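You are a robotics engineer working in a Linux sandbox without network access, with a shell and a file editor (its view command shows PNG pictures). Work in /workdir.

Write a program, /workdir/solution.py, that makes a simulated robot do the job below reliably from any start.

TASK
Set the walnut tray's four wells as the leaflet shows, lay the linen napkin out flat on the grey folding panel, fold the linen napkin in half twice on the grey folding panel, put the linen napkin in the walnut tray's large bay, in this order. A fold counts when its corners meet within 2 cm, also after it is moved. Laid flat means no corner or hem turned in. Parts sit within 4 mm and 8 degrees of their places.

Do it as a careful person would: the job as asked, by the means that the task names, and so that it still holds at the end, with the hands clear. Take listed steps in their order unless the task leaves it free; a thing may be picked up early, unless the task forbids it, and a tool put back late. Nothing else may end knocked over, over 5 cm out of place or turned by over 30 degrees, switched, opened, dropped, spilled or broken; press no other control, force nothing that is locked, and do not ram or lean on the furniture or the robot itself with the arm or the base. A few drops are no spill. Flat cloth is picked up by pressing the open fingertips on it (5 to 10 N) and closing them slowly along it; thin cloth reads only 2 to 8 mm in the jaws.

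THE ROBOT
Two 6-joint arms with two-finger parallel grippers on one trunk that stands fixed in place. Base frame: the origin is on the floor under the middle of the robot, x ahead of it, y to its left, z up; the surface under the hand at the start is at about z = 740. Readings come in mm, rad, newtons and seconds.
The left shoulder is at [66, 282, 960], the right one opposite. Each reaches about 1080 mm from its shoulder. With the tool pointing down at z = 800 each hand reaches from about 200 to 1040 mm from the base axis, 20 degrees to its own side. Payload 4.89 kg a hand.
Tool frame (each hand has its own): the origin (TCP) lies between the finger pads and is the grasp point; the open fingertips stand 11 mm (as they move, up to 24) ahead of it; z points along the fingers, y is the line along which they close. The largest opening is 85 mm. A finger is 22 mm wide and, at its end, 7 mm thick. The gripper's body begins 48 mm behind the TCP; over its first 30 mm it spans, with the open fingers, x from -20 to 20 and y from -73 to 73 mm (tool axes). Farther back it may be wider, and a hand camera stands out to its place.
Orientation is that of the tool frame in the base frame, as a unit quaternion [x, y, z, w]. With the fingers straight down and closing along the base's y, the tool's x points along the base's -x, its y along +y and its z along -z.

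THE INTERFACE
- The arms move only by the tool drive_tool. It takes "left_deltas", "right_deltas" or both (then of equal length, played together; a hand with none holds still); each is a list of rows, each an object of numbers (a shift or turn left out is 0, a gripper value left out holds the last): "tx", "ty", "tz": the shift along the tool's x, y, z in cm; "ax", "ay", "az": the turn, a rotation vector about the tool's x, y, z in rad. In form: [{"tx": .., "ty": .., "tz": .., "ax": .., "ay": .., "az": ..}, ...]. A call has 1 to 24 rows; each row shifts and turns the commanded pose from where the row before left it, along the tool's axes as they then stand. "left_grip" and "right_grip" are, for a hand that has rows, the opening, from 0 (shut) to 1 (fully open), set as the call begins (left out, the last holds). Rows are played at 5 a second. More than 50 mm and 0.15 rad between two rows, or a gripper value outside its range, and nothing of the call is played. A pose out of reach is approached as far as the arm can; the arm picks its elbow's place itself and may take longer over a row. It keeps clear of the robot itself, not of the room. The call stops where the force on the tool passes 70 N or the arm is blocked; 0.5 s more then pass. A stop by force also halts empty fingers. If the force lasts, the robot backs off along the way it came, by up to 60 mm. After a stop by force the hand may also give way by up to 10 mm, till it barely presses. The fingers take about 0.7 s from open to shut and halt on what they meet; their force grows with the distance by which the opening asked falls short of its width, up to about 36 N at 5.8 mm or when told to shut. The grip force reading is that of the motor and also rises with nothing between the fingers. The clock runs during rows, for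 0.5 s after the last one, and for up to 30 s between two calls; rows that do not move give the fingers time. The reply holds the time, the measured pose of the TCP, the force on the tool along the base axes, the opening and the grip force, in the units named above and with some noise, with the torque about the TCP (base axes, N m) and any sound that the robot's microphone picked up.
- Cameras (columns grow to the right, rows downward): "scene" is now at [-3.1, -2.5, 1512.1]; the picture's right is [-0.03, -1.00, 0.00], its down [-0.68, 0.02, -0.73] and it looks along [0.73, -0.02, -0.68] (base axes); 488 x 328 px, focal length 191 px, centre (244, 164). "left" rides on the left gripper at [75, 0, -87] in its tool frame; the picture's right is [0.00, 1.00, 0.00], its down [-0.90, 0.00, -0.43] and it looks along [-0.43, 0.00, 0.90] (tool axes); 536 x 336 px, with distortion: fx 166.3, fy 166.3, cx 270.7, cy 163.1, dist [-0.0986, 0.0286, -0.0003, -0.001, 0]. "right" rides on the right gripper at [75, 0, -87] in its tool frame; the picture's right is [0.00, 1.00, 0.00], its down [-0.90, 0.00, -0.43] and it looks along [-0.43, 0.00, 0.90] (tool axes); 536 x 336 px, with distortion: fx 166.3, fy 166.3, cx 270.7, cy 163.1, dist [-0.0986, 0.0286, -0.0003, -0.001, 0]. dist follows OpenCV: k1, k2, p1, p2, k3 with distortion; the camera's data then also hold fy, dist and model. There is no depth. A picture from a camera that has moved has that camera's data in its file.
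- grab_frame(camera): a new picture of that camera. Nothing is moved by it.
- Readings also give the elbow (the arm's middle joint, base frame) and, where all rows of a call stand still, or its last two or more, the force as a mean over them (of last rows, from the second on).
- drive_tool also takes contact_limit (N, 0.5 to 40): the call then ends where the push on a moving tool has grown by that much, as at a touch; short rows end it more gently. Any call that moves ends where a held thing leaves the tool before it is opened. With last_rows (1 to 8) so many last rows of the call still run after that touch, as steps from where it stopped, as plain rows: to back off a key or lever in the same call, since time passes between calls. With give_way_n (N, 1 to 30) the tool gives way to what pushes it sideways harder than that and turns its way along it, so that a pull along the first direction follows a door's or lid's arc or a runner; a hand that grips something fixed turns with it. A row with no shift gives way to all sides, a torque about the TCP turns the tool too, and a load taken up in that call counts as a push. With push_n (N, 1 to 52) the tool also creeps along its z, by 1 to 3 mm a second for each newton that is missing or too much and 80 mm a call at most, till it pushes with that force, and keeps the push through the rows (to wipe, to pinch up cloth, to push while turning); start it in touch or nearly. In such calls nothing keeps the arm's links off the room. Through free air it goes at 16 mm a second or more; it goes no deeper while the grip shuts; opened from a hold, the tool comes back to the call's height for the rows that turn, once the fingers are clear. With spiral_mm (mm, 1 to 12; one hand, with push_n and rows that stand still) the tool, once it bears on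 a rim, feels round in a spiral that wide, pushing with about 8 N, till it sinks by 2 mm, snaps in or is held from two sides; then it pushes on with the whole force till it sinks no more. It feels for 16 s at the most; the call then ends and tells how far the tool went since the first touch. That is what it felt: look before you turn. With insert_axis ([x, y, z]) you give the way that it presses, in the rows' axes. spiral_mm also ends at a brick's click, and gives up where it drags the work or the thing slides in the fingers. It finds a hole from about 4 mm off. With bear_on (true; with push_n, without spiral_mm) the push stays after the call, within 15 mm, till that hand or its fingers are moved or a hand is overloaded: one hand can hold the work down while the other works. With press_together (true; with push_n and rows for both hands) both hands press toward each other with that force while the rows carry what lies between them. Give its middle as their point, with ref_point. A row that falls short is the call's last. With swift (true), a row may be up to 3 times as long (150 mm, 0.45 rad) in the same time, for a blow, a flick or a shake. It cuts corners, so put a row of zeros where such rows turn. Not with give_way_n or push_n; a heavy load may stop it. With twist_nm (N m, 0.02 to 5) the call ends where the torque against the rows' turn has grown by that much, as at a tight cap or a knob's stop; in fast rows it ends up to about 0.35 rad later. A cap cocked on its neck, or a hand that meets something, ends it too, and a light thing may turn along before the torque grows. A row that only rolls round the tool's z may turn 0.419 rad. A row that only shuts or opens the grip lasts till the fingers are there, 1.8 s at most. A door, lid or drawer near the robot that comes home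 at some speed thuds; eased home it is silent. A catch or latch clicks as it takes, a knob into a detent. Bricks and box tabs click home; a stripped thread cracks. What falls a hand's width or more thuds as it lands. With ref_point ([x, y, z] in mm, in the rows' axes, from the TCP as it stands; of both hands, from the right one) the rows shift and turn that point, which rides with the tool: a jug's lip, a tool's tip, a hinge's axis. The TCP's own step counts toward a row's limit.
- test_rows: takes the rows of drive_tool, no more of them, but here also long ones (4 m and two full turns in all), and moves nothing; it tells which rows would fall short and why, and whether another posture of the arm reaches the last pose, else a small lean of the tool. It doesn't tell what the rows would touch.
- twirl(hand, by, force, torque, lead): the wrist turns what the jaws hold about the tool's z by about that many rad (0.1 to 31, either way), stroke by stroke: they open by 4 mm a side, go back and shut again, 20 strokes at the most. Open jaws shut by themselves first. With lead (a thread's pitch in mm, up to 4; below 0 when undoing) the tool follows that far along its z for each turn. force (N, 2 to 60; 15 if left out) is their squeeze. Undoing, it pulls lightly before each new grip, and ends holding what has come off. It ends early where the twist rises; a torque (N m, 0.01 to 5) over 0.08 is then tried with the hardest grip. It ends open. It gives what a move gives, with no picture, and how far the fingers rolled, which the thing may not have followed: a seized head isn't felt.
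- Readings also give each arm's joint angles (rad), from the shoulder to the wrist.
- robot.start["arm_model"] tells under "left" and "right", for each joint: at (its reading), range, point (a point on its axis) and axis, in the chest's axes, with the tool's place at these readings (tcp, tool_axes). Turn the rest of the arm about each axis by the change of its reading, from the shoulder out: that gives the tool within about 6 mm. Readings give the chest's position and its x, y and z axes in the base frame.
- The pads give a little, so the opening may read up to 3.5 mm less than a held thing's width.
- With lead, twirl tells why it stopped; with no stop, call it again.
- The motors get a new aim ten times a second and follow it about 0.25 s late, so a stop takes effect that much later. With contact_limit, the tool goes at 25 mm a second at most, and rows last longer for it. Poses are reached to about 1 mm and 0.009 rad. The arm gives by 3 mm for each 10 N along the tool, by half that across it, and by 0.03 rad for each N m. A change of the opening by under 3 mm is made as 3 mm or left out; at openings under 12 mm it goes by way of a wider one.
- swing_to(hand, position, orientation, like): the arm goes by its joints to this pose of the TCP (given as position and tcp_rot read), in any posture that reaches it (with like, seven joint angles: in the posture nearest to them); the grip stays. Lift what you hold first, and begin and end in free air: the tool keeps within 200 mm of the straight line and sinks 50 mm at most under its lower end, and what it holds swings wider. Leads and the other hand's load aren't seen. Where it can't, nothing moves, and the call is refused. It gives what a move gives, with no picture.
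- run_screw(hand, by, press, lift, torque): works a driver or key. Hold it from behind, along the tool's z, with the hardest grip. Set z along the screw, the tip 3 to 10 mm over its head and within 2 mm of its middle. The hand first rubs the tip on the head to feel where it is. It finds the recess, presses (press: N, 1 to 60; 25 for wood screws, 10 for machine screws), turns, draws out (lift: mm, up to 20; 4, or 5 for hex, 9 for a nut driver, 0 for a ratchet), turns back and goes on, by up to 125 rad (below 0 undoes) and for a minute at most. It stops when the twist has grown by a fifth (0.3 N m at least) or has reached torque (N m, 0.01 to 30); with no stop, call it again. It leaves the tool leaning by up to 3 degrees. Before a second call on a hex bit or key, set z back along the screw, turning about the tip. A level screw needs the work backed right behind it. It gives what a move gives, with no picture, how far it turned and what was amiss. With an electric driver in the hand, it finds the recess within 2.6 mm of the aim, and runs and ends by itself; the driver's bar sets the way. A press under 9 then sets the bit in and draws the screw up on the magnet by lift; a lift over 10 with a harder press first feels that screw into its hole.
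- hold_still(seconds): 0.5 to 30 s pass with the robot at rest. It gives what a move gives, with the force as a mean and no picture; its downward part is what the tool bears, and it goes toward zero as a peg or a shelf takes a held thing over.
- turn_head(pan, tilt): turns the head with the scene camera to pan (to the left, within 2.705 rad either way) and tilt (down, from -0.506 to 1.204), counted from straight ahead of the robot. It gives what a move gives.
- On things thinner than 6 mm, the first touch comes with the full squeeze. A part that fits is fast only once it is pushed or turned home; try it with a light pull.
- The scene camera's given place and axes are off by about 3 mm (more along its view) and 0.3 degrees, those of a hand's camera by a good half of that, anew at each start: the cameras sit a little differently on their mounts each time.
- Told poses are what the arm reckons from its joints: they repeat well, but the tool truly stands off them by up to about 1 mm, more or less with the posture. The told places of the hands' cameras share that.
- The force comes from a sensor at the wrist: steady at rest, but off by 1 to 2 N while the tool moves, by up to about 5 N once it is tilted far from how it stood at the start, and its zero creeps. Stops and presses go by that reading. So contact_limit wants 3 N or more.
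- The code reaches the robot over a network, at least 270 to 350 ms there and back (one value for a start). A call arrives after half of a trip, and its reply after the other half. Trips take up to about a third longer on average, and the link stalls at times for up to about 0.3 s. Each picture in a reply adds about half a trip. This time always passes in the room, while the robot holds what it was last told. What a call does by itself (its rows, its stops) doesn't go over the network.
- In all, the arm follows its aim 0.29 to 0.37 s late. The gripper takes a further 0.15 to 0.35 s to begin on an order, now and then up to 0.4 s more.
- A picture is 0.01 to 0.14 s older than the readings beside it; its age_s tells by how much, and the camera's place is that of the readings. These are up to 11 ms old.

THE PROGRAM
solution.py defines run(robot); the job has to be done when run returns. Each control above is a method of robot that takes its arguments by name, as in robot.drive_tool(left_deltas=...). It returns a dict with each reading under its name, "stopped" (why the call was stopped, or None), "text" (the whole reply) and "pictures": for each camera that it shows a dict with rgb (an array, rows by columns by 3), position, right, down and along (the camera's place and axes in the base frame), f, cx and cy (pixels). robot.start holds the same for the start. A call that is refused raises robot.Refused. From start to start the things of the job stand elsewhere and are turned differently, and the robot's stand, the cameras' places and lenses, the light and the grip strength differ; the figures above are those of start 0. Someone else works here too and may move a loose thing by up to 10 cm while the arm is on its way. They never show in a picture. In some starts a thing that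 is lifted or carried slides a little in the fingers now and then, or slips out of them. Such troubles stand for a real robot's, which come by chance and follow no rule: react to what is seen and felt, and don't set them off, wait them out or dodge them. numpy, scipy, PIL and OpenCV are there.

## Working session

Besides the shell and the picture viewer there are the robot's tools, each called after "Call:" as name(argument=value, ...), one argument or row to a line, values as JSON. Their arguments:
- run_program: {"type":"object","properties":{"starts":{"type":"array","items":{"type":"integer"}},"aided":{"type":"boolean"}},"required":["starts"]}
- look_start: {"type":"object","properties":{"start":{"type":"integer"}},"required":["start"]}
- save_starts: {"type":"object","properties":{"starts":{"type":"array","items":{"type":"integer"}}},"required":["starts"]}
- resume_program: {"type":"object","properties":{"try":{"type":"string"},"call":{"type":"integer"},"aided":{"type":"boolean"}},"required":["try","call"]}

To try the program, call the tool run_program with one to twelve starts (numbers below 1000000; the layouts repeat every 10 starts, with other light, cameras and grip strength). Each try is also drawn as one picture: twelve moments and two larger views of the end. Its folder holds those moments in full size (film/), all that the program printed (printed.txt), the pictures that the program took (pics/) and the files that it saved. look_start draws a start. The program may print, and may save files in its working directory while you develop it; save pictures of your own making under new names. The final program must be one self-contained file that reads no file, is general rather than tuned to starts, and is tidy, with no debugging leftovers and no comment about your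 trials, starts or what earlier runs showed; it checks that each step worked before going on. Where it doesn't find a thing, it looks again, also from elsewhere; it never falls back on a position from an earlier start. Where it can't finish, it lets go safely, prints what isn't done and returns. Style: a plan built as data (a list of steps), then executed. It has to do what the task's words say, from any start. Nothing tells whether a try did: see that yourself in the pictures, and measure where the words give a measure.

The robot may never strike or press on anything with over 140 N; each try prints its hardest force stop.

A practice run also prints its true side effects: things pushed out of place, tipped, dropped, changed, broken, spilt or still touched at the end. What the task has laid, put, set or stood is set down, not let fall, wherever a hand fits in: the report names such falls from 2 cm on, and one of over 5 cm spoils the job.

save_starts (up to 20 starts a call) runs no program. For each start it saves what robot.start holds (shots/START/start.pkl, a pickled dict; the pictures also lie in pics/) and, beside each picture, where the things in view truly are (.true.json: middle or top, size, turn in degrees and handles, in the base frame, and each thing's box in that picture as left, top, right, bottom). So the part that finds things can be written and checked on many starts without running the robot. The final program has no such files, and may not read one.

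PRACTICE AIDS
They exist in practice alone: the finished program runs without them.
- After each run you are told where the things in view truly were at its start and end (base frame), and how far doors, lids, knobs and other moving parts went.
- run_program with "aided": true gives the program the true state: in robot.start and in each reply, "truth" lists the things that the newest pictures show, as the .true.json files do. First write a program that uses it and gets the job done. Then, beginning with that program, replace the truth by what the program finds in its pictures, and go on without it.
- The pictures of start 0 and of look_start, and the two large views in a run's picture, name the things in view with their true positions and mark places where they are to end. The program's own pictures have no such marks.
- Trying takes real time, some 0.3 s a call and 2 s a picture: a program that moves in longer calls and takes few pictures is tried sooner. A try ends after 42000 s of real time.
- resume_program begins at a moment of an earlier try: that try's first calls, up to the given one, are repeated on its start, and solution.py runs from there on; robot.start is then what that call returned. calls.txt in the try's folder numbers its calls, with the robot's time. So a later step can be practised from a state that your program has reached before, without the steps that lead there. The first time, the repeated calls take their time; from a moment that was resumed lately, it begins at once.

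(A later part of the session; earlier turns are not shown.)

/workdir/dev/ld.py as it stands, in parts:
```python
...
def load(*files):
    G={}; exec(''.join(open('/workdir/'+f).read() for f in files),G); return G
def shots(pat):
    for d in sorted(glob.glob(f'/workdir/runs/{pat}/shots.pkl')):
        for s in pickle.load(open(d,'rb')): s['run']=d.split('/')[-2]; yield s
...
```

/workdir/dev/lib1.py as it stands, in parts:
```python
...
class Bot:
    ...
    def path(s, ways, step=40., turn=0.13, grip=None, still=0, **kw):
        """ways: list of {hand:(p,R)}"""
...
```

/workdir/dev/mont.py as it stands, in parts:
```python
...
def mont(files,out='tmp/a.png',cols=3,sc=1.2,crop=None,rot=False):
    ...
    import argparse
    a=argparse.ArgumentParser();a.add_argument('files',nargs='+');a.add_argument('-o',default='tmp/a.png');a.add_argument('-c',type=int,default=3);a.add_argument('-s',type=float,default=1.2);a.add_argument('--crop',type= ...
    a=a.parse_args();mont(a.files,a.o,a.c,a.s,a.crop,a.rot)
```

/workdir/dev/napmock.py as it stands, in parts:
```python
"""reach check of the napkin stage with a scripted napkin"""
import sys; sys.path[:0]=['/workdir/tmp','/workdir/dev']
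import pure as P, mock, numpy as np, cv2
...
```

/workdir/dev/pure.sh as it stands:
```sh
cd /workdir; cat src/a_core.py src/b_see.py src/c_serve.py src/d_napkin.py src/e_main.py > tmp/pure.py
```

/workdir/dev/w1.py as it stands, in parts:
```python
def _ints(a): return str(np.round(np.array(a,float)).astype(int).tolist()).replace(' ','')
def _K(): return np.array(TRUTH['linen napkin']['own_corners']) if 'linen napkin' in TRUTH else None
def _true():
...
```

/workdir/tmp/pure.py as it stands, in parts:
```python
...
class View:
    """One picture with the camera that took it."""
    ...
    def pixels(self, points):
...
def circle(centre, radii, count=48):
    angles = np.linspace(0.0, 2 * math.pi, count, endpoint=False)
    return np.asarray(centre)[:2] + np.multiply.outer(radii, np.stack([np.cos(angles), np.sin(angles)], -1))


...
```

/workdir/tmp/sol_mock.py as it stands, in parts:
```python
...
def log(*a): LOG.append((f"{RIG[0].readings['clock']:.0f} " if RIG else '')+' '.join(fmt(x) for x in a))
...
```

Call:
run_program(
  starts=[640,641,642,643,644,645,646,647,648,649],
  aided=true,
)

```text
start 640: the program ran to its end; ended at 734 s after 374 calls; force stops 0; side effects: none; picture: runs/036_start640/film.png
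truly, at the start (base frame, mm): walnut tray middle [814.0, -429.0, 748.0], turned 92.0 degrees; espresso tumbler middle [742.0, 311.0, 773.0], turned -92.0 degrees; mousse glass middle [641.0, 291.0, 771.0], turned -137.0 degrees; fluted cake middle [738.0, 148.0, 765.0], turned -48.0 degrees; pistachio macaron middle [805.0, 165.0, 756.0], turned -179.0 degrees; raspberry macaron middle [764.0, 431.0, 751.0], turned -95.0 degrees; linen napkin middle [1008.0, 349.0, 749.0], its own corners [[986.0, 214.0, 741.0], [872.0, 244.0, 742.0], [1000.0, 499.0, 777.0], [1082.0, 463.0, 741.0]], 45% lying open; grey folding panel top [830.0, -100.0, 740.0], turned 0.0 degrees; walnut tray's large bay top [776.0, -431.0, 747.0], turned 92.0 degrees; slate platter middle [730.0, 215.0, 742.0], turned -90.0 degrees
truly, at the end (base frame, mm): walnut tray middle [814.0, -429.0, 748.0], turned 92.0 degrees; espresso tumbler middle [935.0, -520.0, 775.0], turned -92.0 degrees; mousse glass middle [932.0, -454.0, 773.0], turned -138.0 degrees; fluted cake middle [931.0, -393.0, 767.0], turned -49.0 degrees; pistachio macaron middle [929.0, -332.0, 758.0], turned -178.0 degrees; raspberry macaron middle [928.0, -330.0, 781.0], turned -97.0 degrees; linen napkin middle [760.0, -435.0, 750.0], its own corners [[688.0, -514.0, 749.0], [691.0, -514.0, 757.0], [688.0, -506.0, 752.0], [693.0, -517.0, 748.0]], 26% lying open; grey folding panel top [830.0, -100.0, 740.0], turned 0.0 degrees; walnut tray's large bay top [776.0, -431.0, 747.0], turned 92.0 degrees; slate platter middle [730.0, 215.0, 742.0], turned -90.0 degrees
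All steps are done.

start 641: the program ran to its end; ended at 745 s after 372 calls; force stops 0; side effects: none; picture: runs/036_start641/film.png
truly, at the start (base frame, mm): walnut tray middle [846.0, -443.0, 748.0], turned -48.0 degrees; espresso tumbler middle [787.0, 299.0, 768.0], turned -165.0 degrees; mousse glass middle [602.0, 34.0, 769.0], turned 90.0 degrees; fluted cake middle [635.0, 100.0, 765.0], turned -130.0 degrees; pistachio macaron middle [720.0, 43.0, 756.0], turned -65.0 degrees; raspberry macaron middle [702.0, 174.0, 756.0], turned -157.0 degrees; linen napkin middle [991.0, 209.0, 748.0], its own corners [[961.0, 67.0, 741.0], [845.0, 124.0, 742.0], [969.0, 378.0, 741.0], [1105.0, 307.0, 741.0]], 48% lying open; grey folding panel top [830.0, -200.0, 740.0], turned 0.0 degrees; walnut tray's large bay top [874.0, -417.0, 747.0], turned -48.0 degrees; slate platter middle [718.0, 116.0, 742.0], turned -94.0 degrees
truly, at the end (base frame, mm): walnut tray middle [845.0, -486.0, 748.0], turned -71.0 degrees; espresso tumbler middle [703.0, -435.0, 775.0], turned -165.0 degrees; mousse glass middle [724.0, -496.0, 773.0], turned 88.0 degrees; fluted cake middle [744.0, -555.0, 767.0], turned -128.0 degrees; pistachio macaron middle [764.0, -612.0, 758.0], turned -64.0 degrees; raspberry macaron middle [763.0, -610.0, 781.0], turned -157.0 degrees; linen napkin middle [706.0, -157.0, 745.0], its own corners [[832.0, -213.0, 750.0], [633.0, -286.0, 759.0], [856.0, -128.0, 741.0], [692.0, 15.0, 744.0]], 47% lying open; grey folding panel top [830.0, -200.0, 740.0], turned 0.0 degrees; walnut tray's large bay top [881.0, -474.0, 747.0], turned -71.0 degrees; slate platter middle [718.0, 116.0, 742.0], turned -94.0 degrees
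Stopped: the napkin does not lie flat. Not done: lay the napkin out flat on the panel; fold the napkin in half; fold the napkin in half again; put the napkin in the large bay

start 642: the program ran to its end; ended at 607 s after 299 calls; force stops 0; side effects: none; picture: runs/036_start642/film.png
truly, at the start (base frame, mm): walnut tray middle [864.0, -445.0, 748.0], turned 147.0 degrees; espresso tumbler middle [759.0, 170.0, 773.0], turned -72.0 degrees; mousse glass middle [687.0, 55.0, 771.0], turned -111.0 degrees; fluted cake middle [657.0, 146.0, 765.0], turned 28.0 degrees; pistachio macaron middle [782.0, 32.0, 756.0], turned -172.0 degrees; raspberry macaron middle [762.0, 287.0, 751.0], turned -29.0 degrees; linen napkin middle [960.0, 204.0, 749.0], its own corners [[986.0, 64.0, 741.0], [855.0, 73.0, 743.0], [875.0, 351.0, 741.0], [1062.0, 333.0, 741.0]], 47% lying open; grey folding panel top [830.0, -200.0, 740.0], turned 0.0 degrees; walnut tray's large bay top [844.0, -476.0, 747.0], turned 147.0 degrees; slate platter middle [717.0, 128.0, 742.0], turned -89.0 degrees
truly, at the end (base frame, mm): walnut tray middle [868.0, -489.0, 748.0], turned 171.0 degrees; espresso tumbler middle [979.0, -387.0, 775.0], turned -71.0 degrees; mousse glass middle [915.0, -376.0, 773.0], turned -111.0 degrees; fluted cake middle [854.0, -367.0, 767.0], turned 27.0 degrees; pistachio macaron middle [794.0, -356.0, 758.0], turned -172.0 degrees; raspberry macaron middle [795.0, -357.0, 781.0], turned -30.0 degrees; linen napkin middle [856.0, -537.0, 754.0], its own corners [[769.0, -599.0, 759.0], [775.0, -600.0, 761.0], [770.0, -592.0, 757.0], [781.0, -598.0, 747.0]], 24% lying open; grey folding panel top [830.0, -200.0, 740.0], turned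 0.0 degrees; walnut tray's large bay top [862.0, -526.0, 747.0], turned 171.0 degrees; slate platter middle [717.0, 128.0, 742.0], turned -89.0 degrees
All steps are done.

start 643: the program ran to its end; ended at 754 s after 376 calls; force stops 0; side effects: none; picture: runs/036_start643/film.png
truly, at the start (base frame, mm): walnut tray middle [772.0, -373.0, 748.0], turned -165.0 degrees; espresso tumbler middle [630.0, 159.0, 773.0], turned -65.0 degrees; mousse glass middle [868.0, 385.0, 766.0], turned -80.0 degrees; fluted cake middle [795.0, 299.0, 765.0], turned -19.0 degrees; pistachio macaron middle [800.0, 197.0, 756.0], turned 2.0 degrees; raspberry macaron middle [770.0, 423.0, 751.0], turned -126.0 degrees; linen napkin middle [999.0, 253.0, 750.0], its own corners [[973.0, 112.0, 741.0], [855.0, 163.0, 742.0], [1002.0, 404.0, 778.0], [1095.0, 357.0, 741.0]], 44% lying open; grey folding panel top [830.0, -100.0, 740.0], turned 0.0 degrees; walnut tray's large bay top [782.0, -410.0, 747.0], turned -165.0 degrees; slate platter middle [715.0, 230.0, 742.0], turned -90.0 degrees
truly, at the end (base frame, mm): walnut tray middle [773.0, -412.0, 748.0], turned -165.0 degrees; espresso tumbler middle [832.0, -274.0, 775.0], turned -62.0 degrees; mousse glass middle [771.0, -290.0, 773.0], turned -80.0 degrees; fluted cake middle [711.0, -307.0, 767.0], turned -19.0 degrees; pistachio macaron middle [652.0, -322.0, 758.0], turned 3.0 degrees; raspberry macaron middle [653.0, -323.0, 781.0], turned -124.0 degrees; linen napkin middle [781.0, -461.0, 750.0], its own corners [[728.0, -555.0, 752.0], [732.0, -551.0, 752.0], [729.0, -549.0, 755.0], [730.0, -557.0, 753.0]], 26% lying open; grey folding panel top [830.0, -100.0, 740.0], turned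 0.0 degrees; walnut tray's large bay top [783.0, -448.0, 747.0], turned -165.0 degrees; slate platter middle [715.0, 230.0, 742.0], turned -90.0 degrees
All steps are done.

start 644: the program ran to its end; ended at 1046 s after 534 calls; force stops 0; side effects: none; picture: runs/036_start644/film.png
truly, at the start (base frame, mm): walnut tray middle [831.0, -428.0, 748.0], turned 103.0 degrees; espresso tumbler middle [789.0, 310.0, 773.0], turned 23.0 degrees; mousse glass middle [645.0, 137.0, 771.0], turned 39.0 degrees; fluted cake middle [797.0, 220.0, 765.0], turned 148.0 degrees; pistachio macaron middle [643.0, 223.0, 756.0], turned 111.0 degrees; raspberry macaron middle [724.0, 409.0, 751.0], turned 125.0 degrees; linen napkin middle [983.0, 324.0, 749.0], its own corners [[999.0, 182.0, 741.0], [868.0, 201.0, 742.0], [905.0, 474.0, 741.0], [1053.0, 450.0, 741.0]], 48% lying open; grey folding panel top [830.0, -100.0, 740.0], turned 0.0 degrees; walnut tray's large bay top [794.0, -437.0, 747.0], turned 103.0 degrees; slate platter middle [716.0, 220.0, 742.0], turned -95.0 degrees
truly, at the end (base frame, mm): walnut tray middle [831.0, -428.0, 748.0], turned 103.0 degrees; espresso tumbler middle [966.0, -493.0, 775.0], turned 26.0 degrees; mousse glass middle [952.0, -431.0, 773.0], turned 44.0 degrees; fluted cake middle [939.0, -371.0, 770.0], turned 148.0 degrees; pistachio macaron middle [925.0, -313.0, 758.0], turned 111.0 degrees; raspberry macaron middle [925.0, -311.0, 781.0], turned 124.0 degrees; linen napkin middle [778.0, -444.0, 750.0], its own corners [[720.0, -535.0, 753.0], [724.0, -533.0, 757.0], [719.0, -526.0, 754.0], [728.0, -537.0, 750.0]], 26% lying open; grey folding panel top [830.0, -100.0, 740.0], turned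 0.0 degrees; walnut tray's large bay top [794.0, -437.0, 747.0], turned 103.0 degrees; slate platter middle [716.0, 220.0, 742.0], turned -95.0 degrees
All steps are done.

start 645: the program ran to its end; ended at 842 s after 402 calls; force stops 0; side effects: none; picture: runs/036_start645/film.png
truly, at the start (base frame, mm): walnut tray middle [811.0, -616.0, 748.0], turned 164.0 degrees; espresso tumbler middle [720.0, 334.0, 768.0], turned 173.0 degrees; mousse glass middle [609.0, -87.0, 766.0], turned 150.0 degrees; fluted cake middle [707.0, 234.0, 764.0], turned -36.0 degrees; pistachio macaron middle [858.0, 271.0, 751.0], turned -173.0 degrees; raspberry macaron middle [648.0, 72.0, 756.0], turned 34.0 degrees; linen napkin middle [978.0, 216.0, 748.0], its own corners [[1019.0, 77.0, 741.0], [892.0, 69.0, 742.0], [875.0, 354.0, 741.0], [1034.0, 354.0, 741.0]], 49% lying open; grey folding panel top [830.0, -200.0, 740.0], turned 0.0 degrees; walnut tray's large bay top [800.0, -653.0, 747.0], turned 164.0 degrees; slate platter middle [717.0, 121.0, 742.0], turned -89.0 degrees
truly, at the end (base frame, mm): walnut tray middle [810.0, -616.0, 748.0], turned 164.0 degrees; espresso tumbler middle [932.0, -529.0, 775.0], turned 173.0 degrees; mousse glass middle [870.0, -511.0, 773.0], turned 150.0 degrees; fluted cake middle [810.0, -494.0, 767.0], turned -27.0 degrees; pistachio macaron middle [752.0, -477.0, 758.0], turned -174.0 degrees; raspberry macaron middle [751.0, -477.0, 781.0], turned 34.0 degrees; linen napkin middle [760.0, -152.0, 742.0], its own corners [[902.0, -320.0, 746.0], [647.0, -282.0, 746.0], [626.0, 10.0, 742.0], [918.0, -9.0, 741.0]], 88% lying open; grey folding panel top [830.0, -200.0, 740.0], turned 0.0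 degrees; walnut tray's large bay top [800.0, -653.0, 747.0], turned 164.0 degrees; slate platter middle [717.0, 121.0, 742.0], turned -89.0 degrees
Stopped: the napkin does not lie flat. Not done: lay the napkin out flat on the panel; fold the napkin in half; fold the napkin in half again; put the napkin in the large bay

start 646: the program ran to its end; ended at 638 s after 314 calls; force stops 0; side effects: none; picture: runs/036_start646/film.png
truly, at the start (base frame, mm): walnut tray middle [848.0, -434.0, 748.0], turned -95.0 degrees; espresso tumbler middle [689.0, 170.0, 773.0], turned -63.0 degrees; mousse glass middle [649.0, 73.0, 771.0], turned -56.0 degrees; fluted cake middle [645.0, 261.0, 760.0], turned 33.0 degrees; pistachio macaron middle [768.0, 23.0, 756.0], turned 18.0 degrees; raspberry macaron middle [715.0, 279.0, 751.0], turned 82.0 degrees; linen napkin middle [1011.0, 180.0, 751.0], its own corners [[1025.0, 38.0, 741.0], [896.0, 54.0, 742.0], [937.0, 335.0, 741.0], [1088.0, 306.0, 742.0]], 47% lying open; grey folding panel top [830.0, -200.0, 740.0], turned 0.0 degrees; walnut tray's large bay top [886.0, -438.0, 747.0], turned -95.0 degrees; slate platter middle [723.0, 110.0, 742.0], turned -89.0 degrees
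truly, at the end (base frame, mm): walnut tray middle [846.0, -474.0, 748.0], turned -95.0 degrees; espresso tumbler middle [738.0, -370.0, 775.0], turned -64.0 degrees; mousse glass middle [731.0, -435.0, 773.0], turned -56.0 degrees; fluted cake middle [726.0, -496.0, 767.0], turned 33.0 degrees; pistachio macaron middle [721.0, -556.0, 758.0], turned 18.0 degrees; raspberry macaron middle [722.0, -556.0, 781.0], turned 81.0 degrees; linen napkin middle [890.0, -484.0, 753.0], its own corners [[803.0, -547.0, 752.0], [807.0, -546.0, 754.0], [809.0, -540.0, 753.0], [808.0, -549.0, 748.0]], 25% lying open; grey folding panel top [830.0, -200.0, 740.0], turned 0.0 degrees; walnut tray's large bay top [884.0, -477.0, 747.0], turned -95.0 degrees; slate platter middle [723.0, 110.0, 742.0], turned -89.0 degrees
All steps are done.

start 647: the program ran to its end; ended at 693 s after 351 calls; force stops 0; side effects: none; picture: runs/036_start647/film.png
truly, at the start (base frame, mm): walnut tray middle [810.0, -435.0, 748.0], turned -41.0 degrees; espresso tumbler middle [857.0, 275.0, 768.0], turned -41.0 degrees; mousse glass middle [633.0, 32.0, 769.0], turned 148.0 degrees; fluted cake middle [757.0, 32.0, 765.0], turned 88.0 degrees; pistachio macaron middle [604.0, 108.0, 754.0], turned -10.0 degrees; raspberry macaron middle [753.0, 128.0, 756.0], turned 7.0 degrees; linen napkin middle [999.0, 136.0, 748.0], its own corners [[973.0, 1.0, 741.0], [862.0, 36.0, 742.0], [950.0, 297.0, 741.0], [1085.0, 242.0, 741.0]], 48% lying open; grey folding panel top [830.0, -200.0, 740.0], turned 0.0 degrees; walnut tray's large bay top [835.0, -406.0, 747.0], turned -41.0 degrees; slate platter middle [716.0, 140.0, 742.0], turned -94.0 degrees
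truly, at the end (base frame, mm): walnut tray middle [810.0, -481.0, 748.0], turned -64.0 degrees; espresso tumbler middle [663.0, -447.0, 775.0], turned -43.0 degrees; mousse glass middle [691.0, -506.0, 773.0], turned 151.0 degrees; fluted cake middle [717.0, -561.0, 767.0], turned 117.0 degrees; pistachio macaron middle [744.0, -617.0, 758.0], turned -8.0 degrees; raspberry macaron middle [744.0, -616.0, 781.0], turned 8.0 degrees; linen napkin middle [847.0, -457.0, 754.0], its own corners [[742.0, -422.0, 750.0], [749.0, -425.0, 755.0], [753.0, -424.0, 755.0], [744.0, -426.0, 749.0]], 24% lying open; grey folding panel top [830.0, -200.0, 740.0], turned 0.0 degrees; walnut tray's large bay top [844.0, -465.0, 747.0], turned -64.0 degrees; slate platter middle [716.0, 140.0, 742.0], turned -94.0 degrees
All steps are done.

start 648: the program ran to its end; ended at 755 s after 372 calls; force stops 0; side effects: none; picture: runs/036_start648/film.png
truly, at the start (base frame, mm): walnut tray middle [816.0, -458.0, 748.0], turned 109.0 degrees; espresso tumbler middle [789.0, 337.0, 773.0], turned -90.0 degrees; mousse glass middle [599.0, 54.0, 766.0], turned 38.0 degrees; fluted cake middle [695.0, 462.0, 760.0], turned 17.0 degrees; pistachio macaron middle [692.0, 348.0, 756.0], turned -86.0 degrees; raspberry macaron middle [627.0, 279.0, 755.0], turned 132.0 degrees; linen napkin middle [982.0, 348.0, 749.0], its own corners [[939.0, 210.0, 741.0], [831.0, 276.0, 741.0], [968.0, 517.0, 741.0], [1094.0, 436.0, 741.0]], 48% lying open; grey folding panel top [830.0, -50.0, 740.0], turned 0.0 degrees; walnut tray's large bay top [780.0, -470.0, 747.0], turned 109.0 degrees; slate platter middle [730.0, 272.0, 742.0], turned -90.0 degrees
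truly, at the end (base frame, mm): walnut tray middle [816.0, -458.0, 748.0], turned 109.0 degrees; espresso tumbler middle [957.0, -510.0, 775.0], turned -81.0 degrees; mousse glass middle [937.0, -448.0, 773.0], turned 39.0 degrees; fluted cake middle [917.0, -388.0, 767.0], turned 15.0 degrees; pistachio macaron middle [898.0, -331.0, 758.0], turned -85.0 degrees; raspberry macaron middle [897.0, -330.0, 781.0], turned 134.0 degrees; linen napkin middle [743.0, -74.0, 743.0], its own corners [[883.0, -234.0, 752.0], [648.0, -213.0, 742.0], [658.0, 79.0, 744.0], [894.0, 72.0, 741.0]], 81% lying open; grey folding panel top [830.0, -50.0, 740.0], turned 0.0 degrees; walnut tray's large bay top [780.0, -470.0, 747.0], turned 109.0 degrees; slate platter middle [730.0, 272.0, 742.0], turned -90.0 degrees
Stopped: the napkin does not lie flat. Not done: lay the napkin out flat on the panel; fold the napkin in half; fold the napkin in half again; put the napkin in the large bay

start 649: the program ran to its end; ended at 736 s after 374 calls; force stops 0; side effects: none; picture: runs/036_start649/film.png
truly, at the start (base frame, mm): walnut tray middle [842.0, -484.0, 748.0], turned 113.0 degrees; espresso tumbler middle [660.0, 376.0, 772.0], turned 55.0 degrees; mousse glass middle [790.0, 420.0, 766.0], turned -88.0 degrees; fluted cake middle [619.0, 277.0, 764.0], turned -73.0 degrees; pistachio macaron middle [748.0, 249.0, 756.0], turned -48.0 degrees; raspberry macaron middle [638.0, 191.0, 756.0], turned 59.0 degrees; linen napkin middle [1016.0, 359.0, 750.0], its own corners [[1024.0, 215.0, 741.0], [899.0, 247.0, 741.0], [954.0, 509.0, 768.0], [1092.0, 484.0, 741.0]], 43% lying open; grey folding panel top [830.0, -50.0, 740.0], turned 0.0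 degrees; walnut tray's large bay top [807.0, -499.0, 747.0], turned 113.0 degrees; slate platter middle [728.0, 264.0, 742.0], turned -92.0 degrees
truly, at the end (base frame, mm): walnut tray middle [842.0, -484.0, 748.0], turned 113.0 degrees; espresso tumbler middle [986.0, -525.0, 775.0], turned 55.0 degrees; mousse glass middle [961.0, -464.0, 773.0], turned -83.0 degrees; fluted cake middle [938.0, -408.0, 767.0], turned -76.0 degrees; pistachio macaron middle [914.0, -352.0, 758.0], turned -49.0 degrees; raspberry macaron middle [913.0, -352.0, 781.0], turned 58.0 degrees; linen napkin middle [792.0, -499.0, 750.0], its own corners [[692.0, -456.0, 754.0], [694.0, -461.0, 754.0], [698.0, -468.0, 757.0], [694.0, -459.0, 750.0]], 27% lying open; grey folding panel top [830.0, -50.0, 740.0], turned 0.0 degrees; walnut tray's large bay top [807.0, -499.0, 747.0], turned 113.0 degrees; slate platter middle [728.0, 264.0, 742.0], turned -92.0 degrees
All steps are done.
```

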